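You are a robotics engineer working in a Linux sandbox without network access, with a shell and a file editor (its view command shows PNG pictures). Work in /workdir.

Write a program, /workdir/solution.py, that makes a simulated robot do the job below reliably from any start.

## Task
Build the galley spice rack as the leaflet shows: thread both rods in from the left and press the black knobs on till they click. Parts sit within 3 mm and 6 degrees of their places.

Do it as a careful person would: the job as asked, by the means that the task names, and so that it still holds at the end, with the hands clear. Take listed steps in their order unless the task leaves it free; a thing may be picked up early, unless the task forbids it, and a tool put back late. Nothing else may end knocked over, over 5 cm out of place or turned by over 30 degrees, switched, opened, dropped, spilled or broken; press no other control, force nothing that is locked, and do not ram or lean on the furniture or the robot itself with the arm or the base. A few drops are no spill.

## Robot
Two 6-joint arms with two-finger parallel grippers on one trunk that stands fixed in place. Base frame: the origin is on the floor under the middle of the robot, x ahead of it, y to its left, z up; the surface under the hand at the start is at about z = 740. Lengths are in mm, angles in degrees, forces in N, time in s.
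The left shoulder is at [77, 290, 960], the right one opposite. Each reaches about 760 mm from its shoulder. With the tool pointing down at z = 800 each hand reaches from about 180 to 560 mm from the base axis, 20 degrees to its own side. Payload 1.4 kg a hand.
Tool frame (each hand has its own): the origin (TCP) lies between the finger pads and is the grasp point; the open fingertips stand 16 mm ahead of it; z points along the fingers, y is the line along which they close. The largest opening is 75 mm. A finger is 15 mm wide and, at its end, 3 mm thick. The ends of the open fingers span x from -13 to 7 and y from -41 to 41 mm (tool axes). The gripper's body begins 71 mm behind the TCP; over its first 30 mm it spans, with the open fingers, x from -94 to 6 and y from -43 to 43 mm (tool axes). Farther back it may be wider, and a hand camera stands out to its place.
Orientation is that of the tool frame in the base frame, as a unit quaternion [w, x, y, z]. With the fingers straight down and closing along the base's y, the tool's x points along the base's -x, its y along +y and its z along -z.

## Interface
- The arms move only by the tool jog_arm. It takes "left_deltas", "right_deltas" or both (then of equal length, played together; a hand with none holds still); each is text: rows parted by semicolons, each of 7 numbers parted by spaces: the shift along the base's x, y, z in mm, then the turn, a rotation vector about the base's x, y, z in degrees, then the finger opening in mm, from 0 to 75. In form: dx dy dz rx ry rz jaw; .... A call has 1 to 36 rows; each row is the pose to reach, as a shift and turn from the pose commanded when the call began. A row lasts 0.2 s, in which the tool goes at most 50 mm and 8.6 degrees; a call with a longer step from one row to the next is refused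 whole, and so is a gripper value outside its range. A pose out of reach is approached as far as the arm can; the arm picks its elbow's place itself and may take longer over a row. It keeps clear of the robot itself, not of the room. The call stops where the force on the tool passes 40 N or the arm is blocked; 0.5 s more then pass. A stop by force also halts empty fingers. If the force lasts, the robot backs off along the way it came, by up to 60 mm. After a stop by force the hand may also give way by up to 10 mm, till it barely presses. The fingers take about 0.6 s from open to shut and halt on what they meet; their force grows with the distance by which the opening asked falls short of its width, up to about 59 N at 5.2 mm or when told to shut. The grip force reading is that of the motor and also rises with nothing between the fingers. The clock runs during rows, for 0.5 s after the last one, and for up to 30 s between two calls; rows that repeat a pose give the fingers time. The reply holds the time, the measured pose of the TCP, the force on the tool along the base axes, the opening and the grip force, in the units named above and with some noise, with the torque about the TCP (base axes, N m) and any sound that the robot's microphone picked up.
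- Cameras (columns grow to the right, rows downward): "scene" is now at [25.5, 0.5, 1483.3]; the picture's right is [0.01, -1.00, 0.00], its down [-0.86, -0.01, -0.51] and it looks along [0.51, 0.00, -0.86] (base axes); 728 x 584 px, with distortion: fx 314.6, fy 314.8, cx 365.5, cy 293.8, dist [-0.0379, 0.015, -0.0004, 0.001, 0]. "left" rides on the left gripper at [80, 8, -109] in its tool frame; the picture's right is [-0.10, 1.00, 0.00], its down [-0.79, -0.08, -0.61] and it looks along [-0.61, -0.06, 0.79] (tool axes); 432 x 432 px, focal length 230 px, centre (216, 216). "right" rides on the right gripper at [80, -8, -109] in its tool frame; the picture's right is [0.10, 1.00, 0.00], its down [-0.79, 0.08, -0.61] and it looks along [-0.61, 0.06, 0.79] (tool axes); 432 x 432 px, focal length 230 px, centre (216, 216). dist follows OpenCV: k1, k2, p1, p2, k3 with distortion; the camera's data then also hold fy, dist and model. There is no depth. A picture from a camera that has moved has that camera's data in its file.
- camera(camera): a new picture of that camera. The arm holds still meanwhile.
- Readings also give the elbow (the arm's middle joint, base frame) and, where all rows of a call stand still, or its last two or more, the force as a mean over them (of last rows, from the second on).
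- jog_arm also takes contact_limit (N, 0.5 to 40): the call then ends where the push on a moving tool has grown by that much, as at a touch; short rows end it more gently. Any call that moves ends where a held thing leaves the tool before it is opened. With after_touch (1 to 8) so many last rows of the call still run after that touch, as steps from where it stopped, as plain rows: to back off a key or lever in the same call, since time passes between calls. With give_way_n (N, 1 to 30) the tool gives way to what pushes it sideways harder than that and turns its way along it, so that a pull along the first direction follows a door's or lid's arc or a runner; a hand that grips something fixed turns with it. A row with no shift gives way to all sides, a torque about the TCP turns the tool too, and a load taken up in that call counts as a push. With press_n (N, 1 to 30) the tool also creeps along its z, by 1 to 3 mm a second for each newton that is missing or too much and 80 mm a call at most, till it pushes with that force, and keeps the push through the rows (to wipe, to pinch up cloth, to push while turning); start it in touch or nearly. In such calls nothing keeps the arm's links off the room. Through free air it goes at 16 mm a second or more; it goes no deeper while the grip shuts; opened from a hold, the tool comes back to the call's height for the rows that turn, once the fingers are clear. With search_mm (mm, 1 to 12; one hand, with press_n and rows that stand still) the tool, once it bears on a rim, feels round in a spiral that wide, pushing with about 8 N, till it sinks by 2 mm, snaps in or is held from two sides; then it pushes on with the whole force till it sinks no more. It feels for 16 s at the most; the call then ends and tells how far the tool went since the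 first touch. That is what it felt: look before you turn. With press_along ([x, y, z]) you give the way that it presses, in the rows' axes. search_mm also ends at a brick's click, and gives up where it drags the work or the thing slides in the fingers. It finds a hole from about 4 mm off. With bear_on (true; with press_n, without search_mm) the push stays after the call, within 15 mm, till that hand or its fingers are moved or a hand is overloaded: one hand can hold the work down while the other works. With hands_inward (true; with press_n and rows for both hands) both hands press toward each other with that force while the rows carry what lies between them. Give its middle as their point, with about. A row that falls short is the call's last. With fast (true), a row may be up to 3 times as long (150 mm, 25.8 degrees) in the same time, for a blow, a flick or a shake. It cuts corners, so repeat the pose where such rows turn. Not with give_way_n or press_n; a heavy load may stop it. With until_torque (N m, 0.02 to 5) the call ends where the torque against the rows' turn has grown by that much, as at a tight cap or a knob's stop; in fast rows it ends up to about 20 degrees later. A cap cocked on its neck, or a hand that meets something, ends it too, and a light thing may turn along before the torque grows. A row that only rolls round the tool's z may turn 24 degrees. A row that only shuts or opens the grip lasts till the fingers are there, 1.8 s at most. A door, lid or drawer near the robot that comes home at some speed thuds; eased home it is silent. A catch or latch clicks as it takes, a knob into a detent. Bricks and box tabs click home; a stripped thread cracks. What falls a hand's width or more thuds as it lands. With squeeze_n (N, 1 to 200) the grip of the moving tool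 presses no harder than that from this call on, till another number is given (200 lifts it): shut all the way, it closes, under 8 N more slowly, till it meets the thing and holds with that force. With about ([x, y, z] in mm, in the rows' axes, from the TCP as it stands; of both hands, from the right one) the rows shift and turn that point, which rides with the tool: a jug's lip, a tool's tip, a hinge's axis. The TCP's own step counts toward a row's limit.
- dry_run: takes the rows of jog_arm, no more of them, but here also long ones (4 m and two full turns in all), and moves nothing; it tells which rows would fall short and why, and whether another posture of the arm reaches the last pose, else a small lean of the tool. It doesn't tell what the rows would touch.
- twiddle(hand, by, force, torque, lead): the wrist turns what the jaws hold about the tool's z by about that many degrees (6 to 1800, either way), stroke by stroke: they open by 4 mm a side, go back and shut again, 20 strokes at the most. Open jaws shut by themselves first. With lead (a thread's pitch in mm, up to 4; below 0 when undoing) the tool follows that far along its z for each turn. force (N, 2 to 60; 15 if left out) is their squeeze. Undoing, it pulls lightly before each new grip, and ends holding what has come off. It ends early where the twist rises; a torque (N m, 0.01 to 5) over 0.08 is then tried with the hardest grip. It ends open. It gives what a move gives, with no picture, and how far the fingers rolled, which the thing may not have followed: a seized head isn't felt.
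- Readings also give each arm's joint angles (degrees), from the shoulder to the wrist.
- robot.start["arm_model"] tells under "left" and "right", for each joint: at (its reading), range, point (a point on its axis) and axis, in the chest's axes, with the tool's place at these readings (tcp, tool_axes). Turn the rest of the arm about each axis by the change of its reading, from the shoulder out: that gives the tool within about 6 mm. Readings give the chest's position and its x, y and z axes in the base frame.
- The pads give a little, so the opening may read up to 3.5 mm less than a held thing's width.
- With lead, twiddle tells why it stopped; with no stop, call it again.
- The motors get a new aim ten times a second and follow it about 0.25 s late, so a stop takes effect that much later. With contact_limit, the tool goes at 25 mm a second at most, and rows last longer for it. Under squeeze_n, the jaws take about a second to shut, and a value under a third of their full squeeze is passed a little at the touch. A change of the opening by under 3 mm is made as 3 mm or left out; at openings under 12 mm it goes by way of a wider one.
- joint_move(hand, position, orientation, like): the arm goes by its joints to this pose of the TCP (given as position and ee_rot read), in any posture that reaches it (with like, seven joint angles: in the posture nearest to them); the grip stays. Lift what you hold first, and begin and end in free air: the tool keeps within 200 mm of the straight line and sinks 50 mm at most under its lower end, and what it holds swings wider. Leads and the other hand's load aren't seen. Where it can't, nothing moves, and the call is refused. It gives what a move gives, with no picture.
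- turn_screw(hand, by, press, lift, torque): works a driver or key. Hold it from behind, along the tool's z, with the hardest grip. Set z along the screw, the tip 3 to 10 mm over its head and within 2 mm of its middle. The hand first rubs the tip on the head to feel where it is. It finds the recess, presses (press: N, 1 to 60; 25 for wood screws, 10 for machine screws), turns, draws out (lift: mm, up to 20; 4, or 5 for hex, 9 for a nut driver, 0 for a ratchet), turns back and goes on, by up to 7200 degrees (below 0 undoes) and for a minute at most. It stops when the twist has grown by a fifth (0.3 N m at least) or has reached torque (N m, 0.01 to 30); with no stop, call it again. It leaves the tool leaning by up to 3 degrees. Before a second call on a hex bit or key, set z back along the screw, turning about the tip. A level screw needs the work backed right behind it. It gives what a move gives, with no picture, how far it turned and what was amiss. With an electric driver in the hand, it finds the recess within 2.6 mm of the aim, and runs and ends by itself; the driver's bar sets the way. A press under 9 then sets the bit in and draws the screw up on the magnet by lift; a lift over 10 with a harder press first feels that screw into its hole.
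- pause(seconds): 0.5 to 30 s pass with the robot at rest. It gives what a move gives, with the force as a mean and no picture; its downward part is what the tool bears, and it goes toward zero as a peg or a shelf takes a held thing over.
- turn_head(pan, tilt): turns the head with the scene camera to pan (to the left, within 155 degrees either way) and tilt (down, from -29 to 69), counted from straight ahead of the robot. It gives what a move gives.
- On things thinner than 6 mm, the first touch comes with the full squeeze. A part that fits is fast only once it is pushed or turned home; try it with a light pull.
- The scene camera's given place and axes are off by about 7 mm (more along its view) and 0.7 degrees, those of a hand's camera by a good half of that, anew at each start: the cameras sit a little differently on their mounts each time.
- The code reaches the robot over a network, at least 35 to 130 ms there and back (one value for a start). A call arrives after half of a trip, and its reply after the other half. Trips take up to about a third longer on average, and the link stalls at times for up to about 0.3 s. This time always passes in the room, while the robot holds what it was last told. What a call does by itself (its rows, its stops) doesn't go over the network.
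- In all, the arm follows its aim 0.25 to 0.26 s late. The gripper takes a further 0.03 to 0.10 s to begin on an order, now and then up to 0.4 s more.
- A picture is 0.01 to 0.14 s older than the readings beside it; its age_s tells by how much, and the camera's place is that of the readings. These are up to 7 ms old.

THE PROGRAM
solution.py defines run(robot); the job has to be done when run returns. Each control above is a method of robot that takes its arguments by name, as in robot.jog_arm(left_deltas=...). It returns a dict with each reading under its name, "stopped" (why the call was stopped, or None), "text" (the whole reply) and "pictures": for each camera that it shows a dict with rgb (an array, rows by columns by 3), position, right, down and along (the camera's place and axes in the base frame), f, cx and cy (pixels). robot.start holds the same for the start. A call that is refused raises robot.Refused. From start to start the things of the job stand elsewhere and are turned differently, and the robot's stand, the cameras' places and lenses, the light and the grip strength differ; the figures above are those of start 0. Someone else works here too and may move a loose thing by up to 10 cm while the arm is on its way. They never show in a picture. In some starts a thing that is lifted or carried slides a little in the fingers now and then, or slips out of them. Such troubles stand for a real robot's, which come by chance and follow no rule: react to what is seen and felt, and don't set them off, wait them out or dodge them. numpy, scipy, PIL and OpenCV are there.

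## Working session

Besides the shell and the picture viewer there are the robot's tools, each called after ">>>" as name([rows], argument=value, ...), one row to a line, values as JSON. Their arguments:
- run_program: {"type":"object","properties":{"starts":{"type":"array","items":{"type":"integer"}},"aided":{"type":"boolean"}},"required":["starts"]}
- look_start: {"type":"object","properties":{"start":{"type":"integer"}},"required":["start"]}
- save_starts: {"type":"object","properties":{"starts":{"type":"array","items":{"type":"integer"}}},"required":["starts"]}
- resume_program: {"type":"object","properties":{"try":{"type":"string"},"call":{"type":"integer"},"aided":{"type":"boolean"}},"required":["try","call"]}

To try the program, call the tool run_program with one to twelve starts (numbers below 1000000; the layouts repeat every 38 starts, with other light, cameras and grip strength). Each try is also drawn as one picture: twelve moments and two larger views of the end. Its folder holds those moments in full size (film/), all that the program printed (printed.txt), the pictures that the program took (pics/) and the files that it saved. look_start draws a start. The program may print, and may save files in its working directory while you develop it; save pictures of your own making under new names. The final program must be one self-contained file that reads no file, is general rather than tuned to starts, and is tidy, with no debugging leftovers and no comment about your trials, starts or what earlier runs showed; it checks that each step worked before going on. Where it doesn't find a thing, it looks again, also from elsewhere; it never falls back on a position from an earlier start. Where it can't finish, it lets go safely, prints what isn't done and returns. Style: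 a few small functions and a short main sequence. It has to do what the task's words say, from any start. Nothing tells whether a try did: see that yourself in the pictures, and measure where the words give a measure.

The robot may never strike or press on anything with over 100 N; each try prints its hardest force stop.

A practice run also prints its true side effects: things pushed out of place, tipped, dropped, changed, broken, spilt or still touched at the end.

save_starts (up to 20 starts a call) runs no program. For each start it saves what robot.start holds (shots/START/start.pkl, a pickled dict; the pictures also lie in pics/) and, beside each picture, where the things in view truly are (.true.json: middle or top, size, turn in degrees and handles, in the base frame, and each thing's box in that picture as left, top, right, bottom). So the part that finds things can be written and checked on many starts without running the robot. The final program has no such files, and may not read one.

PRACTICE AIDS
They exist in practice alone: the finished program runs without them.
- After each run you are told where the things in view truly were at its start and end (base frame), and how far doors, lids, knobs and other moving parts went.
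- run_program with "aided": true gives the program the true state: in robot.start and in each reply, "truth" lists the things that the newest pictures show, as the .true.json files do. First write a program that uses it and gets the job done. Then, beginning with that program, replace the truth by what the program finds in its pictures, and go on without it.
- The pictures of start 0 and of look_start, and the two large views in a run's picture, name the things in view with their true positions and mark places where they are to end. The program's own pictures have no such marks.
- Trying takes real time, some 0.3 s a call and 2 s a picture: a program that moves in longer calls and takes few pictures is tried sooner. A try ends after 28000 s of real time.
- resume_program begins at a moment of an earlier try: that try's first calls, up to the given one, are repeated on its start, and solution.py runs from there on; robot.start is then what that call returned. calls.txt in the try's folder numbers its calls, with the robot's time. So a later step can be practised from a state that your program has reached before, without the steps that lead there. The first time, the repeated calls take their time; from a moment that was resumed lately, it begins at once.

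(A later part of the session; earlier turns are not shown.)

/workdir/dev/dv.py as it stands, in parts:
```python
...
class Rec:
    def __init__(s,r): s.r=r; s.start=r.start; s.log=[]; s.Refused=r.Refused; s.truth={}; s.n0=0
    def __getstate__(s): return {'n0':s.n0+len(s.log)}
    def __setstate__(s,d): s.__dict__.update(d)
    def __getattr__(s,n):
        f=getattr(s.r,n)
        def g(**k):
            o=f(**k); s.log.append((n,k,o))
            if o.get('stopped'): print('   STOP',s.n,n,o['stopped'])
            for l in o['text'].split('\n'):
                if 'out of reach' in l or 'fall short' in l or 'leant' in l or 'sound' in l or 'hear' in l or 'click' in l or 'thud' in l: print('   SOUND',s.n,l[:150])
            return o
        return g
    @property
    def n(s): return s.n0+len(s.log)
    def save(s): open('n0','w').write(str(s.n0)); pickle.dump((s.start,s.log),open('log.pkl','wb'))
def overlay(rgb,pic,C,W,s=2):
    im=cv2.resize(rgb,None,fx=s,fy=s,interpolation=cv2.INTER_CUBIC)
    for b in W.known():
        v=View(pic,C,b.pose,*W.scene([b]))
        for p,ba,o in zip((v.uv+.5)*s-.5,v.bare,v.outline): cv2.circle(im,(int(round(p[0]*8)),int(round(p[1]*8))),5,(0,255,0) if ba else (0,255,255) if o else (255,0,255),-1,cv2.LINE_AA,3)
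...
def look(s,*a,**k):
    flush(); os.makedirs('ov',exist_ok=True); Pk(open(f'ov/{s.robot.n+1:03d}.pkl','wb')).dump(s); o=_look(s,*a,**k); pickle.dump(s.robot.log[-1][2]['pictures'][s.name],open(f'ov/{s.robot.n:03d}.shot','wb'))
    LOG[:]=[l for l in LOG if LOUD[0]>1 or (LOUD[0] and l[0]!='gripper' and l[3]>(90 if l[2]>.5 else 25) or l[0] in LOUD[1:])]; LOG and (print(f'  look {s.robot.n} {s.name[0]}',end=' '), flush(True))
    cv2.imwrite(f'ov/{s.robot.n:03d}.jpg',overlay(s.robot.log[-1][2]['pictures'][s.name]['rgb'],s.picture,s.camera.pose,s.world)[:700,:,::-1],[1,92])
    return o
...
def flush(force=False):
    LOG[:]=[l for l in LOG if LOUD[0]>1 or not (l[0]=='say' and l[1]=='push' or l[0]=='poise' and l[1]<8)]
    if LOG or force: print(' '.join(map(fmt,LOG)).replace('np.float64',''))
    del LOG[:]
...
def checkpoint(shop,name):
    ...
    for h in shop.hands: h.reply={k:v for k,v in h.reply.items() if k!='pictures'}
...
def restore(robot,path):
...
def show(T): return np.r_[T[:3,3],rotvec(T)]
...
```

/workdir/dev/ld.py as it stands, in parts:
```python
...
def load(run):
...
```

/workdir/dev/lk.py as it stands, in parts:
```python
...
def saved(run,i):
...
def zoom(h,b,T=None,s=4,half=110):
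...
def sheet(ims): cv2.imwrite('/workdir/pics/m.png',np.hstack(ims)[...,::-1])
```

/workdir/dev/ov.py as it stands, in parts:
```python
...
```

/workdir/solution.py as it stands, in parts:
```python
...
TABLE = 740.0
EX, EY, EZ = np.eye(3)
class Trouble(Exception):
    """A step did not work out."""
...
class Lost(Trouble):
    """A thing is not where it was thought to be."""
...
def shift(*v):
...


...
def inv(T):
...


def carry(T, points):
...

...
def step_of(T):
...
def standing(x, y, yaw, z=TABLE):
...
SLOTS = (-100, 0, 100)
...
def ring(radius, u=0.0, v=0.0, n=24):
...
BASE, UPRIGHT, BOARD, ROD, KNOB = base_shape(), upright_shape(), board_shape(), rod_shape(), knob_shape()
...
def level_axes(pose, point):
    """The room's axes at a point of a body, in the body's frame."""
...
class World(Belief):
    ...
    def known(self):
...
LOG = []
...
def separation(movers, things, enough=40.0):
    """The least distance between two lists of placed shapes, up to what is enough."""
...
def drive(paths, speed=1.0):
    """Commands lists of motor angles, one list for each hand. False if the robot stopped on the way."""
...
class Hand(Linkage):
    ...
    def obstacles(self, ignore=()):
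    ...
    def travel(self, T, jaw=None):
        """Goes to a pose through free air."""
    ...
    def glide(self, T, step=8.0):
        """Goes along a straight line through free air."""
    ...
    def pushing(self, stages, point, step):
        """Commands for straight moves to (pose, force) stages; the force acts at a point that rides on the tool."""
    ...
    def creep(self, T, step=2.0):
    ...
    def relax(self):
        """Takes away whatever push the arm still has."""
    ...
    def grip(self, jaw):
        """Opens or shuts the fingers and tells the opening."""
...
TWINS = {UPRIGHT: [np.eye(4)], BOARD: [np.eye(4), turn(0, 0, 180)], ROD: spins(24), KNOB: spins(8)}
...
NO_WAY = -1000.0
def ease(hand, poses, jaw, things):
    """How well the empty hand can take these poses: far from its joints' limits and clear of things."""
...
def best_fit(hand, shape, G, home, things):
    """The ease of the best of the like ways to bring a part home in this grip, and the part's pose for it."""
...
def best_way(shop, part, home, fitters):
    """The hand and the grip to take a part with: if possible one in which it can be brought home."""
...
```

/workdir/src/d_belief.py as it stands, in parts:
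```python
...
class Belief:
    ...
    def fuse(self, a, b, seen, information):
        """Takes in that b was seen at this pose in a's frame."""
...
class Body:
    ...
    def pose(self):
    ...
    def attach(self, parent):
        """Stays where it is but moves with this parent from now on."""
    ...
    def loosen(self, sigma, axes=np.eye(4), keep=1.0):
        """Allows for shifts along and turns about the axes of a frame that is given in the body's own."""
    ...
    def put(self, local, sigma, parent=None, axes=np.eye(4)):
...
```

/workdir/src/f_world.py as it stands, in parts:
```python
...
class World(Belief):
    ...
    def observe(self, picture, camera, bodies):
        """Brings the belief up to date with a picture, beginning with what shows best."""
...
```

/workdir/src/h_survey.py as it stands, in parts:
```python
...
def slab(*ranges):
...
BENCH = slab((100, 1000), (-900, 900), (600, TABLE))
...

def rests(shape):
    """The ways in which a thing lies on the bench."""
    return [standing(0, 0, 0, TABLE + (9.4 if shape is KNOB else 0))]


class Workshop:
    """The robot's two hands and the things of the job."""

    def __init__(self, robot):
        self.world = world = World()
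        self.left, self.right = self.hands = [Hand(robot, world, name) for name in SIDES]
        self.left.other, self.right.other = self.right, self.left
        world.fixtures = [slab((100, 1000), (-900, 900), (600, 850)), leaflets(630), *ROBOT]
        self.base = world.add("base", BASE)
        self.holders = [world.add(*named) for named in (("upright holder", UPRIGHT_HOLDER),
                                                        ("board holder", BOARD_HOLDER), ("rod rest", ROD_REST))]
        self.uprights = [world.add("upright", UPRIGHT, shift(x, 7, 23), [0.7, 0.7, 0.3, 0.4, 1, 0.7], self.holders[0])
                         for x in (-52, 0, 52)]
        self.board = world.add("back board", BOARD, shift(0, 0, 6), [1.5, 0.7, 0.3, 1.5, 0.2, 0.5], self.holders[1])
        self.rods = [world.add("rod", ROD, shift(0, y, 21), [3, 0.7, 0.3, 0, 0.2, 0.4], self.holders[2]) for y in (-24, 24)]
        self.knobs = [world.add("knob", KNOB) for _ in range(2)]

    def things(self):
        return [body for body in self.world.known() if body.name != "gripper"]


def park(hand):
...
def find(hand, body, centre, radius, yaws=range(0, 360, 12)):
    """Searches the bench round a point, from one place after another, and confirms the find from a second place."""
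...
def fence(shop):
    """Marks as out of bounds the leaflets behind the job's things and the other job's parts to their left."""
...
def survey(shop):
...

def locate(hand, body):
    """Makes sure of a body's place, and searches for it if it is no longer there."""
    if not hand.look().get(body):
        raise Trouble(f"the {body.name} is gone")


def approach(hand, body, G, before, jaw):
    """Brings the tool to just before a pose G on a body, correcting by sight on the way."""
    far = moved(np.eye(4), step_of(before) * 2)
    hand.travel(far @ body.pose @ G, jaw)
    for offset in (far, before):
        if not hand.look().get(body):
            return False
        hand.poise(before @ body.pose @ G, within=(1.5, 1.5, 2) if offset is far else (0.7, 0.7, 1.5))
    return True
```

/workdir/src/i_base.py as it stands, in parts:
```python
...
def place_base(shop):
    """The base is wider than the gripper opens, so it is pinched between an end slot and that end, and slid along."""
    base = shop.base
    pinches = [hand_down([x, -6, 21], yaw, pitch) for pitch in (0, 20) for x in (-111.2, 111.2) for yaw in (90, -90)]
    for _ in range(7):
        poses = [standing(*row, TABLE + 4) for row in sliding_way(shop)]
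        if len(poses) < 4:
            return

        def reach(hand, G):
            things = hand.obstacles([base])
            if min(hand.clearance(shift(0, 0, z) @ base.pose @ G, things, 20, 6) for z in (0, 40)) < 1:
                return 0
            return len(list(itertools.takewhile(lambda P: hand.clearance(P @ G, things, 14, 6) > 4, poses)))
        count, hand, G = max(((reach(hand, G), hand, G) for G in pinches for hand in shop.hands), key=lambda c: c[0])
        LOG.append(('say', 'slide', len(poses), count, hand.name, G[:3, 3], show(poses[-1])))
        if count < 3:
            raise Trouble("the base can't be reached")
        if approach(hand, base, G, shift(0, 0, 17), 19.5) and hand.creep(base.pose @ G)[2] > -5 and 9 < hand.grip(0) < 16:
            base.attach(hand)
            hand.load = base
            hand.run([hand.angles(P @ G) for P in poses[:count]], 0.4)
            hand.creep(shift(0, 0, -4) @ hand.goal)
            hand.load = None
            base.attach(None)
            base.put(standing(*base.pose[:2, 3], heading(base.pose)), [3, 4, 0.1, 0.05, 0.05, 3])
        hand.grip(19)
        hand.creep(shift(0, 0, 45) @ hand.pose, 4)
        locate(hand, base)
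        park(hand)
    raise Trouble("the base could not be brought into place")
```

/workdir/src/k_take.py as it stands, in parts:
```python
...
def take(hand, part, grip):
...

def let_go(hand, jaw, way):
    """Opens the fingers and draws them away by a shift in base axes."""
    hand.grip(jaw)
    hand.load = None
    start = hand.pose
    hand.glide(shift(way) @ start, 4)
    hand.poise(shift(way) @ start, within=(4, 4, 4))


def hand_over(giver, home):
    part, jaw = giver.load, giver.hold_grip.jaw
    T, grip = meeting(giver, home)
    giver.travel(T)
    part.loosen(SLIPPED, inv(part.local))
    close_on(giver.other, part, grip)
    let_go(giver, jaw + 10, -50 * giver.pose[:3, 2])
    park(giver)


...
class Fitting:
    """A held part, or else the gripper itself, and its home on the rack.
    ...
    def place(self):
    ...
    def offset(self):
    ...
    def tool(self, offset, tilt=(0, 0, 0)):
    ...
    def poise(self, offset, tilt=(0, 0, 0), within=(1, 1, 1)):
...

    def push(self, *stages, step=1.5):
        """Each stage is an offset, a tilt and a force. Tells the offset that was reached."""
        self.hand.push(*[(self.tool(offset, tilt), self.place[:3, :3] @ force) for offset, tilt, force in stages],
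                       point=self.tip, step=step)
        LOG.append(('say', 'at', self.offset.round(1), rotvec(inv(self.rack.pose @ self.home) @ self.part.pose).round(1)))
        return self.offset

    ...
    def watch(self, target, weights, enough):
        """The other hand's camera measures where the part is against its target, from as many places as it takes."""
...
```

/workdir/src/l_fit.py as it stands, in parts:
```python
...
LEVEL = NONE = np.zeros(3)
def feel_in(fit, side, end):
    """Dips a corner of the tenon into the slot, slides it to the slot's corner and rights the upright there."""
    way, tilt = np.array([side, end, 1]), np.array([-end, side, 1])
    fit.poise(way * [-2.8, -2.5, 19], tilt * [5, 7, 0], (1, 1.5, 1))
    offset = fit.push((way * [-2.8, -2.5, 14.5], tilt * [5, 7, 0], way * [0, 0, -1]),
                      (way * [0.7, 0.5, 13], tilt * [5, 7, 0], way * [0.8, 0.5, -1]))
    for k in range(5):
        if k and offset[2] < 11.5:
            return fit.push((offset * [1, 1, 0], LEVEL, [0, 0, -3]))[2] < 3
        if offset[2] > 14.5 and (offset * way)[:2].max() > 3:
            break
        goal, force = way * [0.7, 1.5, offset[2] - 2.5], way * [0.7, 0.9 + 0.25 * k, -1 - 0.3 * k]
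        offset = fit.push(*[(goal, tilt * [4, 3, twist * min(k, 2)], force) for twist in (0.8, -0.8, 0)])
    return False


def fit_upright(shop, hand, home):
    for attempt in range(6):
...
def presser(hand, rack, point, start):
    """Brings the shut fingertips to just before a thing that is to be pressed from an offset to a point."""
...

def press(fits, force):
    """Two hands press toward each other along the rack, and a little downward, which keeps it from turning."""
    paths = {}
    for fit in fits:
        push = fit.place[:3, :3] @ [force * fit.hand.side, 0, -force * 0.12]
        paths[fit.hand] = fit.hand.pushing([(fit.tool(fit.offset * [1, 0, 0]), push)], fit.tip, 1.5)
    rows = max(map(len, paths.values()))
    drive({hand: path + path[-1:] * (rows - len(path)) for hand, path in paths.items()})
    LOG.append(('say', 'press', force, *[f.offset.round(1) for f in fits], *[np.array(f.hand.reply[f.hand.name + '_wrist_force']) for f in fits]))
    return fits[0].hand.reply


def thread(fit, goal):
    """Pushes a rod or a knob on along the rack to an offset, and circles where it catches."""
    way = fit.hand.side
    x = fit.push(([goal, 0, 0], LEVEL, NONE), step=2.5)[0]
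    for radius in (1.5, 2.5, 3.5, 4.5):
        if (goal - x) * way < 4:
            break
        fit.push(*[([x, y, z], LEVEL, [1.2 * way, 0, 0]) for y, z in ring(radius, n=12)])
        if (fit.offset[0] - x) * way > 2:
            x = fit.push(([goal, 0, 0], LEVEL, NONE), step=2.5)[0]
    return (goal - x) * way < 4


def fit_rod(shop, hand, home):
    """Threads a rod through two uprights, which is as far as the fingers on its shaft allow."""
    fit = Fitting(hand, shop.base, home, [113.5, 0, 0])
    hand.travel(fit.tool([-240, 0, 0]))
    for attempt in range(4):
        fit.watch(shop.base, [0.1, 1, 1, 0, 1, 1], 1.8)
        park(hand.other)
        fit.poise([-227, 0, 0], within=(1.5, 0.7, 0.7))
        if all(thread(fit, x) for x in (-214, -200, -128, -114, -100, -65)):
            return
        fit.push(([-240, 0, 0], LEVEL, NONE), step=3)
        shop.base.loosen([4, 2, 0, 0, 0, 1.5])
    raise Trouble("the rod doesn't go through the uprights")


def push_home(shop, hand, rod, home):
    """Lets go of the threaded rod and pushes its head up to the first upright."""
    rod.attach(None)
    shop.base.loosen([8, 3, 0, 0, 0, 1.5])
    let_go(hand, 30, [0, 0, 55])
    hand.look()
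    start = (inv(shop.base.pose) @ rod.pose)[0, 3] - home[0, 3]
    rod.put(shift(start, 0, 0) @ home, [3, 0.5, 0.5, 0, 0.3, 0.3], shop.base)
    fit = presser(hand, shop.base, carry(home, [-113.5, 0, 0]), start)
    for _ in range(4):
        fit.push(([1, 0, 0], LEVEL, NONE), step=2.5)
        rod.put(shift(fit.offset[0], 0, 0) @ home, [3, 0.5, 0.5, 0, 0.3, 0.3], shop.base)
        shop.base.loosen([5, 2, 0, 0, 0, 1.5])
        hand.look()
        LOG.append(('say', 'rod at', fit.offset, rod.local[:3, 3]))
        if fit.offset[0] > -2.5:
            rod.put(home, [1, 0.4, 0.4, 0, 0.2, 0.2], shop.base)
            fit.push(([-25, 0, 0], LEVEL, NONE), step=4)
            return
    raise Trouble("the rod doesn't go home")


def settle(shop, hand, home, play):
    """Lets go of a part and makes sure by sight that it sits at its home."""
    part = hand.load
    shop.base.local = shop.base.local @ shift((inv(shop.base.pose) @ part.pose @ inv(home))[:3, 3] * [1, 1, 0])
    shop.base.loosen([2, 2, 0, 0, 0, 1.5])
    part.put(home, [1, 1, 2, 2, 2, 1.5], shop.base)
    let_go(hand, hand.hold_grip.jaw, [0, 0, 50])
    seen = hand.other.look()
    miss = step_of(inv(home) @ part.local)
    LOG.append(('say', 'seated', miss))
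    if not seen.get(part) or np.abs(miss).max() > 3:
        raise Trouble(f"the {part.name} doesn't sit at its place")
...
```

```bash
cd /workdir && python3 - <<'EOF'
def sub(f,old,new,cnt=1):
    s=open(f).read(); assert old in s,(f,old); open(f,'w').write(s.replace(old,new,cnt))
def cut(f,a,b,new):
    s=open(f).read(); i=s.index(a); j=s.index(b,i) if b else len(s); open(f,'w').write(s[:i]+new+s[j:])
# ---- belief
sub('src/d_belief.py','''    @property
    def middle(self):''','''    @property
    def lead(self):
        """What it stands on that lies in the room."""
        return self.parent.lead if isinstance(self.parent, Body) else self

    @property
    def middle(self):''')
# ---- survey
cut('src/h_survey.py','def rests(shape):','class Workshop','''def rests(shape):
    """The ways in which a thing lies on the bench."""
    return [standing(0, 0, 0, TABLE - shape.low[2])]


''')
cut('src/h_survey.py','def locate(hand, body):','def approach(','''def find_again(shop, body):
    """Searches for a thing round the place where it was last known."""
    centre, body.found = body.middle, False
    hand = max(shop.hands, key=lambda hand: centre[1] * hand.side - 1000 * bool(hand.load))
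    park(hand.other)
    shop.world.fixtures.append(slab(*[(c - 220, c + 220) for c in centre[:2]], (600, TABLE + 110)))
    try:
        find(hand, body, centre, 170)
    finally:
        fence(shop)


''')
sub('src/h_survey.py','''            return False
        hand.poise(before @ body.pose @ G, within=(1.5, 1.5, 2) if offset is far else (0.7, 0.7, 1.5))
    return True
''','''            raise Lost(body)
        hand.poise(before @ body.pose @ G, within=(1.5, 1.5, 2) if offset is far else (0.7, 0.7, 1.5))
''')
sub('src/h_survey.py','''        self.knobs = [world.add("knob", KNOB) for _ in range(2)]
''','''        self.knobs = [world.add("knob", KNOB) for _ in range(2)]
        self.site, self.fitted = None, []
''')
sub('src/i_base.py','''        if len(poses) < 4:
            return
''','''        if len(poses) < 4:
            shop.site = poses[-1][:3, 3]
            return
''')
sub('src/i_base.py','''        if approach(hand, base, G, shift(0, 0, 17), 19.5) and hand.creep''','''        approach(hand, base, G, shift(0, 0, 17), 19.5)
        if hand.creep''')
sub('src/i_base.py','''        locate(hand, base)
        park(hand)
''','''        if not hand.look().get(base):
            raise Lost(base)
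        park(hand)
''')
# ---- take
cut('src/k_take.py','def let_go(','def hand_over(','''def let_go(hand, jaw):
    """Opens the fingers and draws them back."""
    hand.grip(jaw)
    hand.load = None
    away = shift(15 * EZ - 40 * hand.pose[:3, 2]) @ hand.pose
    hand.glide(away, 4)
    hand.poise(away, within=(4, 4, 4))


def set_down(hand):
    """Puts the held part on a free spot of the bench, where the right hand has it handy."""
    part, things = hand.load, hand.obstacles()
    G, others = inv(part.local), [thing for thing in things if thing is not BENCH]

    def merit(P):
        room = separation([(part.shape, P)], others, 90)
        return NO_WAY if room < 15 else room / 2 + ease(hand, [P @ G, shift(0, 0, 40) @ P @ G], hand.hold_grip.jaw, things)
    spots = [standing(x, y, yaw, 0) @ rests(part.shape)[0]
             for x in range(330, 451, 30) for y in range(-220, 221, 40) for yaw in (60, 80, 100)]
    spots = [max((P @ twin for twin in TWINS[part.shape]), key=lambda P: -(P @ G)[2, 2]) for P in spots]
    P = max(spots, key=lambda P: merit(P) - abs(P[1, 3] + 200) / 4)
    hand.travel(shift(0, 0, 40) @ P @ G)
    hand.poise(shift(0, 0, 6) @ P @ G, within=(3, 3, 1.5))
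    hand.creep(shift(0, 0, -1) @ P @ G)
    part.put(P, [3, 3, 0.1, 0.05, 0.05, 3], axes=level_axes(P, part.shape.middle))
    part.found = True
    let_go(hand, hand.hold_grip.jaw)


''')
sub('src/k_take.py','let_go(giver, jaw + 10, -50 * giver.pose[:3, 2])','let_go(giver, jaw + 10)')
sub('src/k_take.py','''    def push(self, *stages, step=1.5):''','''    def line_up(self, offset, within):
        """Poises at an offset until the hand's own camera agrees."""
        for _ in range(4):
            self.poise(offset, within=within)
            self.rack.loosen([0.5, 0.5, 0, 0, 0, 0.2])
            self.hand.look()
            if np.linalg.norm((self.offset - offset) / within) < 1.4:
                return

    def push(self, *stages, step=1.5):''')
# ---- fit
cut('src/l_fit.py','def thread(fit, goal):','def fit_rod(','''def thread(fit, goal):
    """Pushes a rod on to an offset, and circles its tip where it catches."""
    x = fit.push(([goal, 0, 0], LEVEL, NONE), step=2.5)[0]
    for radius in (1.5, 2.5, 3.5, 4.5):
        if x > goal - 5:
            break
        if fit.push(*[([x, y, z], LEVEL, [0.8, 0, 0]) for y, z in ring(radius, n=12)])[0] > x + 2:
            x = fit.push(([goal, 0, 0], LEVEL, NONE), step=2.5)[0]
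    return x > goal - 5


''')
cut('src/l_fit.py','def press(fits, force):','def thread(','''def press(fits, force):
    """Two hands press toward each other along the rack, and a little downward. True if something snaps in."""
    paths = {}
    for fit in fits:
        push = fit.place[:3, :3] @ [force * fit.hand.side, 0, -force * 0.12]
        paths[fit.hand] = fit.hand.pushing([(fit.tool(fit.offset * [1, 0, 0]), push)], fit.tip, 1.5)
    rows = max(map(len, paths.values()))
    drive({hand: path + path[-1:] * (rows - len(path)) for hand, path in paths.items()})
    LOG.append(('say', 'press', force, *[f.offset.round(1) for f in fits]))
    return "snap" in fits[0].hand.reply["text"]


''')
cut('src/l_fit.py','        if all(thread(fit, x) for x in',None,'''        if all(thread(fit, x) for x in (-214, -200, -128, -114, -100, -65)):
            rod, start = hand.load, fit.offset[0]
            rod.attach(None)
            rod.found = True
            shop.base.loosen([8, 3, 0, 0, 0, 1.5])
            let_go(hand, 30)
            hand.look()
            start = (inv(shop.base.pose) @ rod.pose)[0, 3] - home[0, 3]
            rod.put(shift(start, 0, 0) @ home, [3, 0.5, 0.5, 0, 0.3, 0.3], shop.base)
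            return
        fit.push(([-240, 0, 0], LEVEL, NONE), step=3)
        shop.base.loosen([4, 2, 0, 0, 0, 1.5])
    raise Trouble("the rod doesn't go through the uprights")


def push_home(shop, rod, home):
    """Pushes a threaded rod's head up to the first upright."""
    hand = shop.left
    fit = presser(hand, shop.base, carry(home, [-113.5, 0, 0]), rod.local[0, 3] - home[0, 3])
    for _ in range(4):
        fit.push(([1, 0, 0], LEVEL, NONE), step=2.5)
        rod.put(shift(fit.offset[0], 0, 0) @ home, [3, 0.5, 0.5, 0, 0.3, 0.3], shop.base)
        shop.base.loosen([5, 2, 0, 0, 0, 1.5])
        hand.look()
        LOG.append(('say', 'rod at', fit.offset, rod.local[:3, 3]))
        if fit.offset[0] > -2.5:
            rod.put(home, [1, 0.4, 0.4, 0, 0.2, 0.2], shop.base)
            fit.push(([-25, 0, 0], LEVEL, NONE), step=4)
            return
    fit.push((fit.offset - [25, 0, 0], LEVEL, NONE), step=4)
    raise Trouble("the rod doesn't go home")


def press_on(back, fit):
    """Presses harder and harder until the knob snaps on, unless it is not on its pin or a finger slips."""
    for force in range(5, 36, 3):
        snapped = press([back, fit], force)
        apart, aside = fit.offset[0] - back.offset[0], np.abs([*back.offset[1:], *fit.offset[1:]]).max()
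        if snapped or (force > 10 and apart > 5) or apart < -9 or aside > 7:
            break
    return press([back, fit], 0) or snapped


def fit_knob(shop, hand, home):
    """Holds the knob still before the rod's pin. The other hand slides the rack up to it and backs the rod's head."""
    base, fit = shop.base, Fitting(hand, shop.base, home, [10, 0, 0])
    hand.travel(fit.tool([30, 0, 0]))
    for attempt in range(6):
        fit.watch(base, [0.2, 1, 1, 0, 0.1, 0.1], 1.3)
        back = presser(hand.other, base, [-109.5, *home[1:3, 3]], 0)
        back.push((NONE, LEVEL, [0.5, 0, 0]))
        fit.line_up([13.5, 0.3, 0], (1.3, 0.5, 0.5))
        slid = back.push(([6, 0, 0], LEVEL, [2.3, 0, 0]))[0]
        base.local = base.local @ shift(slid, 0, 0)
        base.loosen([2, 1, 0, 0, 0, 0.7])
        for eye in shop.hands:
            eye.look()
        snapped = press_on(back, fit)
        back.push((back.offset - [25, 0, 0], LEVEL, NONE), step=4)
        if not snapped:
            fit.push((fit.offset + [22, 0, 0], LEVEL, NONE), step=3)
        base.loosen([10, 4, 0, 0, 0, 2])
        hand.look()
        if snapped or fit.offset[0] < 3:
            return
    raise Trouble("the knob doesn't snap on")


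def settle(shop, hand, home, play):
    """Lets go of a part and makes sure by sight that it sits at its home."""
    part = hand.load
    shop.base.local = shop.base.local @ shift((inv(shop.base.pose) @ part.pose @ inv(home))[:3, 3] * [1, 1, 0])
    shop.base.loosen([2, 2, 0, 0, 0, 1.5])
    part.put(home, [1, 1, 2, 2, 2, 1.5], shop.base)
    let_go(hand, hand.hold_grip.jaw)
    seen = (hand if part.shape is KNOB else hand.other).look()
    miss = step_of(inv(home) @ part.local)
    LOG.append(('say', 'seated', miss))
    if not seen.get(part) or np.abs(miss).max() > 3:
        raise Trouble(f"the {part.name} doesn't sit at its place")
    shop.world.fuse(shop.base, part, home, np.diag(1 / np.square(play)))


def fetch(shop, parts, home, fitters):
    """Gets one of these parts into a hand that can fit it. Gives that hand and the part's home on the rack."""
    parts = [part for part in parts if part not in shop.fitted]
    for _ in range(6):
        hand = next((hand for hand in shop.hands if hand.load), None)
        if hand is None:
            (_, hand, grip), part = max(((best_way(shop, part, shop.base.pose @ home, fitters), part) for part in parts), key=lambda c: c[0][0])
            LOG.append(('say', 'take', part.name, hand.name, _, show(grip.pose)))
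            park(hand.other)
            take(hand, part, grip)
            continue
        things = hand.obstacles()
        score, P = best_fit(hand, hand.load.shape, inv(hand.load.local), shop.base.pose @ home, things)
        if score > 0 and hand in fitters and hand.hold_grip.fits:
            return hand, inv(shop.base.pose) @ P
        LOG.append(('say', 'regrip', score))
        set_down(hand) if hand.load.shape is KNOB else hand_over(hand, shop.base.pose @ home)
    raise Trouble("no grip was found")
''')
open('src/m_job.py','w').write('''

# ---------------------------------------------------------------- the job

def add(shop, parts, home, fitters, fit, play):
    hand, home = fetch(shop, parts, home, fitters)
    part = hand.load
    fit(shop, hand, home)
    if hand.load:
        settle(shop, hand, home, play)
    shop.fitted.append(part)


def hole(shop, slot, height):
    """The frame of an upright's hole, at the height where a rod rests in it, in the base's axes."""
    upright = min(shop.uprights, key=lambda upright: abs(upright.local[0, 3] - slot))
    return shift(0, *carry(upright.local, [0, -28, height - 0.7])[1:])


def steps(shop):
    """What is to be done, in the leaflet's order."""
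    yield "find the parts", lambda: survey(shop)
    yield "slide the base into place", lambda: place_base(shop)
    for x in SLOTS[::-1]:
        yield "set an upright", lambda: add(shop, shop.uprights, shift(x, 0, 18), shop.hands, fit_upright, [0.2, 0.4, 0.2, 0.5, 0.8, 0.4])
    yield "slide in the back board", lambda: add(shop, [shop.board], shift(0, 28, 18), shop.hands, fit_board, [0.4, 0.4, 0.2, 0.5, 0.2, 0.2])
    for z in (28, 60):
        yield "thread a rod", lambda: add(shop, shop.rods, shift(4, 0, 0) @ hole(shop, -100, z), [shop.left], fit_rod, None)
        yield "push the rod home", lambda: push_home(shop, shop.fitted[-1], shift(4, 0, 0) @ hole(shop, -100, z))
    for z in (28, 60):
        yield "press a knob on", lambda: add(shop, shop.knobs, hole(shop, 100, z) @ standing(116, 0, 180, 0), [shop.right], fit_knob, [1, 0.5, 0.5, 1, 1, 1])


def recover(shop, trouble):
    """Takes stock after a mishap."""
    lost = [trouble.body.lead] if isinstance(trouble, Lost) else []
    for hand in shop.hands:
        hand.relax()
        if hand.load and hand.width < 3:
            lost.append(hand.load)
            hand.load.attach(None)
            hand.load = None
    for body in lost:
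        find_again(shop, body)


def build(shop):
    for name, step in steps(shop):
        for attempt in range(5):
            try:
                step()
                break
            except Trouble as trouble:
                print(f"{name}: {trouble}")
                recover(shop, trouble)
        else:
            return
        LOG.append(('step', name, shop))
    for hand in shop.hands:
        park(hand)
''')
EOF
cat > dev/full.py <<'EOF'
def tr(shop):
    o=shop.left.robot.camera(camera='scene').get('truth')
    if o: print('  T',[(t['name'][-4:],[int(v) for v in t['centre']]) for t in o if any(k in t['name'] for k in ('end knob','guard','base','rack ')) and t['centre'][0]<345])
def play(shop,first=0):
    for k,(name,step) in enumerate(steps(shop)):
        if k<first: continue
        for attempt in range(4):
            try:
                step(); break
            except Trouble as trouble:
                flush(); print(f"!! {k} {name} @{shop.left.robot.n}: {trouble}"); checkpoint(shop,f'{k}x{attempt}')
                recover(shop,trouble)
        else: return
        checkpoint(shop,str(k))
    for hand in shop.hands: park(hand)
    print('ALL DONE')
EOF
cat > dev/e18.py <<'EOF'
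def main(robot):
    shop=restore(robot,'/workdir/runs/046_start0/ck_rods.pkl'); LOUD[:]=[0]; shop.fitted=[]
    play(shop,10); tr(shop)
EOF
cat > mk.sh <<'EOF'
#!/bin/bash
cd /workdir; cat src/[a-y]_*.py dev/dv.py dev/full.py $1 > solution.py
EOF
./mk.sh dev/e18.py; cp -r src old/src_ctx6
```

```text
(no output)
```

>>> resume_program(try="046_start0", call=317, aided=true)

```text
start 0: the program ran to its end; ended at 1057 s after 109 calls; force stops 0; side effects: none; picture: runs/063_start0/film.png
truly, at the start (base frame, mm): spice rack base middle [385.0, 5.0, 749.0], turned 62.0 degrees; rack upright middle [469.0, 289.0, 797.0], turned -104.0 degrees; rack upright middle [457.0, 239.0, 797.0], turned -104.0 degrees; rack upright middle [444.0, 188.0, 797.0], turned -104.0 degrees; rack back board middle [598.0, 96.0, 788.0], turned -89.0 degrees; guard rail rod middle [559.0, -191.0, 761.0], turned -72.0 degrees; guard rail rod middle [605.0, -177.0, 761.0], turned -72.0 degrees; rail end knob middle [353.0, -186.0, 750.0], turned 58.0 degrees; rail end knob middle [393.0, -256.0, 750.0], turned 80.0 degrees; upright holder middle [450.0, 241.0, 751.0], turned -104.0 degrees; rail rest middle [581.0, -182.0, 751.0], turned -72.0 degrees; back board holder middle [598.0, 96.0, 752.0], turned -89.0 degrees; power outlet middle [515.0, 380.0, 760.0], turned -90.0 degrees; battery gauge middle [430.0, 440.0, 759.0], turned -90.0 degrees; charging outlet middle [515.0, 450.0, 760.0], turned -90.0 degrees; dimmer knob middle [590.0, 380.0, 750.0], turned -90.0 degrees
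truly, at the end (base frame, mm): spice rack base middle [276.0, -3.0, 749.0], turned -89.0 degrees; rack upright middle [276.0, 96.0, 793.0], turned -89.0 degrees; rack upright middle [278.0, -3.0, 792.0], turned -89.0 degrees; rack upright middle [279.0, -103.0, 792.0], turned -89.0 degrees; rack back board middle [306.0, -3.0, 801.0], turned -89.0 degrees; guard rail rod middle [250.0, -7.0, 785.0], turned -179.0 degrees; guard rail rod middle [250.0, -7.0, 817.0], turned -179.0 degrees; rail end knob middle [353.0, -186.0, 750.0], turned 58.0 degrees; rail end knob middle [251.0, -120.0, 785.0], turned -179.0 degrees; rail rest middle [581.0, -181.0, 751.0], turned -72.0 degrees; battery gauge middle [430.0, 440.0, 759.0], turned -90.0 degrees; upright holder middle [449.0, 241.0, 751.0], turned -105.0 degrees; back board holder middle [607.0, 98.0, 752.0], turned -82.0 degrees; power outlet middle [515.0, 380.0, 760.0], turned -90.0 degrees; charging outlet middle [515.0, 450.0, 760.0], turned -90.0 degrees; switch panel middle [470.0, 635.0, 765.0], turned -90.0 degrees
[take knob right 24.64 [ -7.82   0.    11.8  171.67  -0.    54.13]]
[doubt 4.4]
[doubt 8.87]
[doubt 11.75]
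[doubt 1.76]
[presser 3.06 [-126.36  -27.39   50.56  158.81  -13.89   74.05]]
[at [-0.7 -0.1  0.1] [-0.   0.1 -0.2]]
[at [3.5 1.8 0. ] [ 0.3  0.1 -0.3]]
   SOUND 368 heard: snap
[press 5 [-0.4  0.1 -0.6] [7.7 3.1 2.9]] [press 8 [-0.   0.3 -0.4] [1.9 2.9 1.8]] [press 11 [ 0.5  0.5 -0.4] [0.9 2.7 1.7]] [press 14 [ 0.7  0.3 -0.3] [0.4 2.4 1.5]] [press 17 [ 1.   0.  -0.2] [-0.6  2.   1.8]] [press 0 [-0.3 -0.4 -1.3] [1.2 1.4 1.3]] [at [-23.2   0.2   0.8] [0.1 0.7 0. ]]
[seated [0. 0. 0. 0. 0. 0.]]
!! 10 press a knob on @375: the knob doesn't sit at its place
== 10x0 at call 375 t=953.0 cpu=19
[take knob right 32.13 [ -8.8    4.4    4.4  -17.7  135.51 -56.13]]
!! 10 press a knob on @383: the knob is not where it was
== 10x1 at call 383 t=977.1 cpu=23
    search base[((0.74), (0.76), 362), ((0.73), (0.75), 362), ((0.73), (0.75), 363), ((0.48), (0.5), 357)]
[take knob right 31.11 [ -8.8    4.4    4.4  -17.7  135.51 -56.13]]
!! 10 press a knob on @398: the knob is not where it was
== 10x2 at call 398 t=1004.4 cpu=30
    search base[((0.78), (0.81), 322), ((0.43), (0.44), 288), ((0.78), (0.81), 322), ((0.78), (0.81), 322)]
[take knob right 31.44 [ -8.8    4.4    4.4  -17.7  135.51 -56.13]]
!! 10 press a knob on @415: the knob is not where it was
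== 10x3 at call 415 t=1035.7 cpu=36
    search base[((0.56), (0.57), 325), ((0.78), (0.8), 356), ((0.38), (0.39), 367), ((0.78), (0.8), 357)]
  T [('base', [276, -3, 749]), ('ight', [276, 96, 793]), ('ight', [278, -3, 792]), ('ight', [279, -103, 792]), ('oard', [306, -3, 801]), (' rod', [250, -7, 785]), (' rod', [250, -7, 817]), ('knob', [251, -120, 785])]
```

```bash
cd /workdir && ls runs/063_start0/ov/*.jpg | xargs -n1 basename | tr '\n' ' '; python3 dev/ov.py 063 0.7 333 337 341 367 375 383 2>&1 | tail -1; cat src/e_match.py
```

```text
322.jpg 324.jpg 333.jpg 336.jpg 339.jpg 342.jpg 346.jpg 357.jpg 360.jpg 362.jpg 363.jpg 371.jpg 375.jpg 383.jpg 390.jpg 393.jpg 398.jpg 406.jpg 410.jpg 415.jpg 422.jpg 425.jpg TypeError: 'NoneType' object is not subscriptable


# ---------------------------------------------------------------- matching shapes to a picture

OUTLINE_BIAS = {"wood": -0.19, "black": -0.3, "steel": 0.0}
RANDOM = np.random.default_rng(0)


class View:
    """The edge points of a rigid group of shapes as a camera should see them, and how they move with it."""

    def __init__(self, picture, camera, T, group, others):
        self.picture, self.camera, self.T, self.stuff = picture, camera, T, group[0][0].stuff
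        placed = [(shape, T @ local, -0.3) for shape, local in group]
        parts = [Edges(picture, camera, shape, pose, placed + others) for shape, pose, _ in placed
                 if shape.stuff == self.stuff]
        self.points, self.normal, self.weight, self.outline, self.bare = (
            np.concatenate([getattr(part, key) for part in parts])
            for key in ("points", "normal", "weight", "outline", "bare"))
        self.uv = picture.project(camera, self.points)
        self.motion = image_motion(picture, camera, self.points) @ twists(T)
        self.across = np.einsum("ni,nij->nj", self.normal, self.motion)
        self.amount = self.weight.sum()

    def blur(self, spread):
        """By how many pixels each point may be off its edge."""
        return np.sqrt(np.einsum("ni,ij,nj->n", self.across, spread, self.across).clip(0))

    def sample(self, n):
        return np.searchsorted(self.weight.cumsum(), (np.arange(n) + 0.5) / n * self.amount)

    def rough_step(self, spread, start):
        """Tries many poses round the start, ever nearer together, and gives the step to the best."""
        k = self.sample(160)
        size, precision = np.percentile(self.blur(spread)[k], 80), np.linalg.pinv(spread, 1e-10)
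        mean, scatter = -start, spread * 1.5
        for sigma, n in [stage for stage in ((5, 3000), (3, 1200), (2, 500)) if stage[0] < size + 1] + [(1.2, 400)]:
            steps = RANDOM.multivariate_normal(mean, scatter, n, check_valid="ignore")
            uv = self.uv[k] + np.moveaxis(self.motion[k] @ steps.T, 2, 0)
            score = self.picture.merit(self.stuff, sigma, uv, self.normal[k], self.bare[k]).mean(1)
            score -= 0.006 * np.einsum("ni,ij,nj->n", steps + start, precision, steps + start)
            best = steps[np.argsort(-score)[:15]]
            mean, scatter = best[:4].mean(0), np.cov(best.T) * 0.7 + scatter * 0.02
        return mean

    def fine_step(self, spread, start, reaches):
        """Least squares on the nearest edges: the step, its information and the share of edges found."""
        step = np.zeros(6)
        for reach in reaches:
            uv = self.uv + self.motion @ step + self.normal * (self.outline * OUTLINE_BIAS[self.stuff])[:, None]
            miss, worth = self.picture.find_edges(self.stuff, uv, self.normal, self.outline, self.bare, reach)
            weight = self.weight * worth / (1 + (2 * miss / reach) ** 2)
            information = self.across.T @ (self.across * weight[:, None]) * 2
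            pull = self.across.T @ (weight * miss) * 2 + information @ (start + step)
            step = np.linalg.solve(np.eye(6) + spread @ information, spread @ pull) - start
        found = worth * np.exp(-0.5 * (miss / 0.7) ** 2)
        return step, information, np.average(found, weights=self.weight * np.where(self.outline, 1, 0.4))


def match(picture, camera, T, group, others, spread):
    """Fits a group near pose T. Gives pose, information, quality and amount of edges; None if not in view."""
    pose = T
    for stage in range(3):
        view, start = View(picture, camera, pose, group, others), step_of(inv(T) @ pose)
        if view.amount < 6:
            return None
        if stage == 0:
            blur = np.percentile(view.blur(spread)[view.sample(50)], 80)
        if blur > (0.8, 5, np.inf)[stage]:
            step = view.rough_step(spread if stage == 0 else spread * 0.1, start * 0)
        else:
            step, information, quality = view.fine_step(spread, start, (2, 1.5, 1.2) if blur > 0.8 else (1.2, 1, 1))
        pose = pose @ nudge(step)
    return pose, information, quality, view.amount


def floored(information, sigma):
    """The information that is left when errors of this size lie on top of what was measured."""
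    return np.linalg.solve(np.eye(6) + information * np.square(sigma), information)
```

```bash
cd /workdir && python3 dev/ov.py 063 0.62 333 336 339 371 375 383 2>&1 | tail -1; cat src/c_look.py
```

```text
# ---------------------------------------------------------------- pictures

def pick(image, uv):
    """Values of an image at points (..., 2), between pixels too."""
    flat = uv.reshape(-1, 2).astype(np.float32)
    flat = np.vstack([flat, np.zeros((-len(flat) % 256, 2), np.float32)]).reshape(-1, 256, 2)
    values = cv2.remap(image, flat, None, cv2.INTER_LINEAR, borderMode=cv2.BORDER_REPLICATE)
    return values.reshape(-1, *image.shape[2:])[:uv[..., 0].size].reshape(*uv.shape[:-1], *image.shape[2:])


def blurred(image, sigma):
    return cv2.GaussianBlur(image, (0, 0), sigma)


def slopes(image):
    return [cv2.Sobel(image, cv2.CV_32F, dx, 1 - dx, scale=0.125) for dx in (1, 0)]


def table_tint(rgb):
    """The colour of the bench, which is the commonest one in a picture from above."""
    pixels = blurred(rgb[:190].astype(np.float32), 2).reshape(-1, 3) + 1
    pixels = pixels[pixels.mean(1) > np.percentile(pixels.mean(1), 25)]
    hues = np.log(pixels[:, [0, 2]] / pixels[:, [1]])
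    counts, a, b = np.histogram2d(*hues.T, 60, [[-0.6, 0.6]] * 2)
    i, j = np.unravel_index(blurred(counts, 1.5).argmax(), counts.shape)
    tint = np.median(pixels[np.abs(hues - [a[i] + 0.01, b[j] + 0.01]).max(1) < 0.04], 0)
    return tint / tint.mean()


class Picture:
    """A hand camera's picture with maps of wood, of black things and of edges."""

    def __init__(self, shot, tint):
        self.f, self.centre = shot["f"], np.array([shot["cx"], shot["cy"]]) - 0.5
        self.rgb = (shot["rgb"] / tint).astype(np.float32)
        self.size = np.array(self.rgb.shape[1::-1])
        r, g, b = cv2.split(blurred(self.rgb, 0.7))
        self.light = (r + g + b) / 3
        warmth = (r - b) / np.minimum(r + b + 12, 170)
        wood = np.clip((warmth - 0.12) / 0.1, 0, 1)
        level = np.percentile(self.light[:200], 65)
        black = np.clip((0.66 - self.light / level) / 0.2, 0, 1) * (1 - wood)
        self.stuff = {"wood": wood, "black": black, "steel": 1 - wood}
        self.maps = {}

    def project(self, camera, points):
        local = (points - camera[:3, 3]) @ camera[:3, :3]
        return self.centre + self.f * local[..., :2] / np.maximum(local[..., 2:], 1)

    def rays(self, camera, uv):
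        return np.c_[(uv - self.centre) / self.f, np.ones(len(uv))] @ camera[:3, :3].T

    def edge_map(self, stuff, sigma):
        """Per pixel: the way out of that stuff (2 values) and the lie of edges (2 values)."""
        if (stuff, sigma) not in self.maps:
            gx, gy = slopes(blurred(self.rgb, 0.7))
            a, b = (gx * gx - gy * gy).mean(2), (2 * gx * gy).mean(2)
            strength = np.hypot(a, b) + (0.035 * (self.light + 20)) ** 2
            lie = [blurred(c / strength, sigma) * np.hypot(sigma, 1.2) * 0.7 for c in (a, b)]
            out = [-c * np.hypot(sigma, 0.6) * 2.5 for c in slopes(blurred(self.stuff[stuff], sigma))]
            self.maps[stuff, sigma] = cv2.merge(out + lie)
        return self.maps[stuff, sigma]

    def merit(self, stuff, sigma, uv, normal, bare):
        """How well points lie on edges; bare ones should also part the stuff from something else."""
        m = pick(self.edge_map(stuff, sigma), uv)
        nx, ny = normal[..., 0], normal[..., 1]
        lie = np.clip(m[..., 2] * (nx * nx - ny * ny) + m[..., 3] * 2 * nx * ny, -0.3, 1)
        out = np.clip(m[..., 0] * nx + m[..., 1] * ny, -0.5, 1)
        inside = ((uv > 0) & (uv < self.size - 1)).all(-1)
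        return inside * np.where(bare, 0.7 * out + 0.3 * lie, 0.5 * lie)

    def find_edges(self, stuff, uv, normal, outline, bare, spread):
        """For each point the offset along its normal to the likeliest edge, and that edge's worth."""
        reach = np.ceil(3 * spread + 2.5)
        steps = np.arange(-reach, reach + 0.1, 0.5)
        at = uv[:, None] + steps[:, None] * normal[:, None]
        along = normal[:, None, ::-1] * [1, -1]
        colour = sum(pick(self.rgb, at + k * along) for k in (-1, 0, 1)) / 3
        colour = (colour[:, :-2] + 2 * colour[:, 1:-1] + colour[:, 2:]) / 4
        slope = np.linalg.norm(colour[:, 2:] - colour[:, :-2], axis=2) / np.sqrt(3)
        steps, made = steps[2:-2], pick(self.stuff[stuff], at)
        before, after = np.pad(made, ((0, 0), (1, 1)), "edge")[:, :-6], np.pad(made, ((0, 0), (1, 1)), "edge")[:, 6:]
        worth = np.tanh(slope / (colour[:, 1:-1].mean(2) + 20) / 0.07)
        worth *= np.where(outline[:, None], before, np.minimum(before, after) if stuff == "wood" else 1)
        worth *= np.where(bare[:, None], 0.25 + 0.75 * np.clip(before - after, 0, 1), 1)
        peak = (slope[:, 1:-1] >= slope[:, :-2]) & (slope[:, 1:-1] > slope[:, 2:])
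        score = peak * worth[:, 1:-1] * np.sqrt(slope[:, 1:-1]) * np.exp(-0.5 * (steps[1:-1] / spread) ** 2)
        i, k = np.arange(len(uv)), score.argmax(1) + 1
        a, b, c = slope[i, k - 1], slope[i, k], slope[i, k + 1]
        offset = steps[k] + 0.25 * (c - a) / np.maximum(2 * b - a - c, 1e-6)
        return np.where(score.max(1) > 0, offset, 0), worth[i, k] * (score.max(1) > 1e-3)


def crossing(eye, targets, planes, margin):
    """Where the lines from the eye (0) to the targets (1) enter and leave a convex block."""
    start = planes[:, :3] @ eye + planes[:, 3] - margin
    rate = (targets - eye) @ planes[:, :3].T
    t = -start / np.where(np.abs(rate) < 1e-9, 1e-9, rate)
    return np.where(rate <= -1e-9, t, 0).max(1), np.where(rate > -1e-9, t, np.inf).min(1)


def obstructed(eye, targets, placed, beyond=False):
    """Which targets have one of the placed shapes before them (or anywhere on their ray)."""
    hit = np.zeros(len(targets), bool)
    for shape, T, margin in placed:
        back = inv(T)
        local_eye, local = carry(back, eye), carry(back, targets)
        bounds = np.r_[np.c_[np.eye(3), -shape.high], np.c_[-np.eye(3), shape.low]]
        first, last = crossing(local_eye, local, bounds, margin)
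        near = np.flatnonzero((first < last) & ~hit & (beyond | (first < 1)))
        for planes, _ in shape.blocks if len(near) else []:
            first, last = crossing(local_eye, local[near], planes, margin)
            hit[near] |= (first < last) & (beyond | (first < 1))
    return hit


class Edges:
    """The edge points of one placed shape that a camera should see."""

    def __init__(self, picture, camera, shape, T, placed):
        eye = camera[:3, 3]
        sight = carry(inv(T), eye) - shape.points
        front1, front2 = ((face * sight).sum(1) > 0 for face in (shape.face1, shape.face2))
        points = carry(T, shape.points)
        uv = picture.project(camera, points)
        keep = np.where(shape.smooth, front1 != front2, front1 | front2)
        keep &= ((uv > 3) & (uv < picture.size - 4)).all(1) & ((points - eye) @ camera[:3, 2] > 30)
        keep[keep] = ~obstructed(eye, points[keep], placed)
        points, uv, self.outline = points[keep], uv[keep], (front1 != front2)[keep]
        self.points, self.index = points, np.flatnonzero(keep)
        along = picture.project(camera, points + shape.tangents[keep] @ T[:3, :3].T * 0.1) - uv
        span = np.linalg.norm(along, axis=1) + 1e-9
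        normal = along[:, ::-1] * [1, -1] / span[:, None]
        outward = picture.project(camera, points + (shape.face1 + shape.face2)[keep] @ T[:3, :3].T * 0.1) - uv
        self.normal = normal * np.where((normal * outward).sum(1) < 0, -1, 1)[:, None]
        self.weight = np.minimum(span * 10 * shape.lengths[keep] / 4, 1)
        alike = [p for p in placed if p[0].stuff == shape.stuff]
        beside = eye + picture.rays(camera, uv + 2.5 * self.normal)
        self.bare = self.outline & ~obstructed(eye, beside, alike, beyond=True)
        if shape.stuff == "steel":
            self.bare = self.outline & obstructed(eye, beside, [p for p in placed if p[0].stuff == "wood"], True)
        self.crowded = np.zeros(len(uv), bool)
        if len(uv) > 1:
            i, j = cKDTree(uv).query_pairs(4.0, output_type="ndarray").T
            apart = np.abs(((uv[i] - uv[j]) * self.normal[i]).sum(1))
            close = (np.abs((self.normal[i] * self.normal[j]).sum(1)) > 0.96) & (apart < 2.5)
            close &= np.abs(((shape.tangents[keep] @ T[:3, :3].T)[i] * unit(points[i] - points[j])).sum(1)) < 0.95
            self.crowded[i[close]] = self.crowded[j[close]] = True
        self.weight = self.weight * np.where(self.crowded, np.where(self.outline, 0.25, 0.02), 1)


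def image_motion(picture, camera, points):
    """How the points move in the picture (n, 2, 6) with a shift and a turn about the base's origin."""
    local = (points - camera[:3, 3]) @ camera[:3, :3]
    depth = local[:, 2, None, None]
    g = picture.f * (camera[:3, :2].T[None] - local[:, :2, None] / depth * camera[:3, 2]) / depth
    return np.concatenate([g, np.cross(points[:, None], g) * np.pi / 180], 2)
```

View /workdir/pics/m.png

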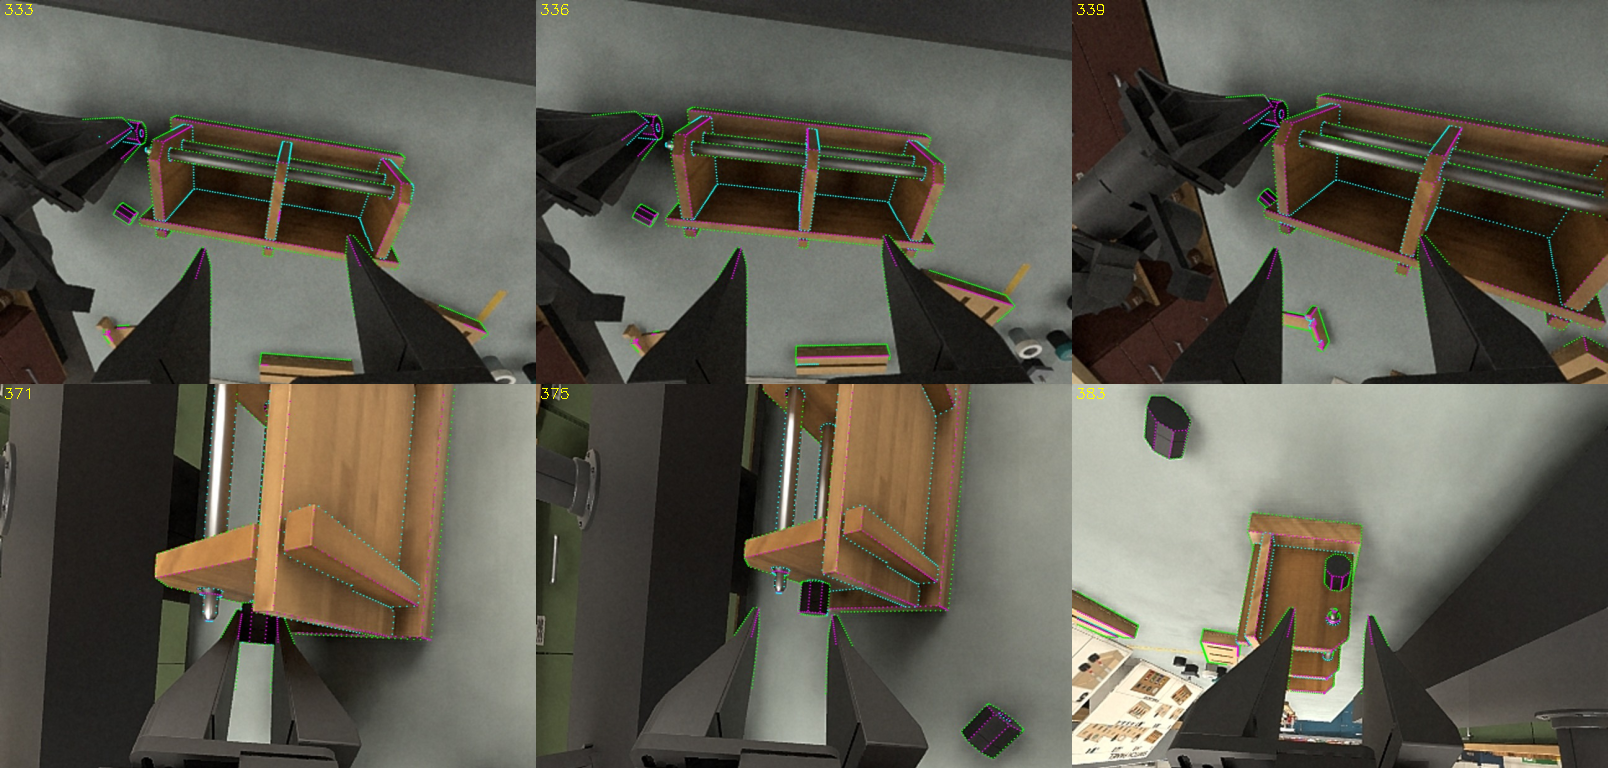

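```bash
cd /workdir && cat > dev/q1.py <<'EOF'
exec(open('/workdir/dev/lk.py').read())
ims=[]
for i in map(int,sys.argv[3:]):
    h=saved(sys.argv[1],i); W=h.world; del LOG[:]
    seen=W.observe(h.picture,h.camera,[b for b in W.known() if b.name!='gripper']); print(i,' '.join(map(fmt,LOG)))
    bs=[b for b in W.known() if b.name==sys.argv[2] and b.parent]; b=bs[-1]
    ims.append(zoom(h,b,s=5,half=40))
sheet(ims)
EOF
python3 dev/q1.py 063 knob 333 336 375 383
```

```text
333 back boar:0.84/109/0.6 base:0.51/108/0.4 rod:0.36/91/0.6 upright:0.79/80/0.3 upright:0.78/66/0.5 upright:0.83/48/0.1 rod:0.43/39/0.3 board hol:0.75/22/0.2 knob:0.36/25/6.2 upright h:0.70/19/0.3 knob:0.65/15/0.7 rod rest:0.56/7/0.5
336 back boar:0.81/122/1.4 base:0.53/116/0.4 rod:0.35/94/0.4 upright:0.75/84/0.6 upright:0.77/77/0.2 board hol:0.77/47/0.8 rod:0.58/40/0.5 upright:0.87/40/0.0 upright h:0.77/38/0.4 knob:0.27/31/26.0 knob:0.65/16/0.1 rod rest:0.51/6/0.3
375 base*:0.70/433/1.0 base:0.63/136/0.5 back boar:0.82/132/0.9 upright:0.73/130/0.1 rod:0.24/63/0.5 knob:0.79/48/1.4 rod:0.71/18/0.3 upright:0.78/35/0.3 knob:0.36/27/0.9
383 [nudged 0 999 upright holder 0.67 0.8 [-0.54 -3.6   0.69  0.01  0.08  0.3 ]] upright:0.80/84/1.1 base:0.77/62/0.6 back boar:0.87/61/0.1 knob:0.86/53/0.8 board hol:0.72/44/0.9 knob:0.40/30/0.4 upright h:0.79/26/0.2 upright:0.75/11/0.3 rod:0.32/8/0.1
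```

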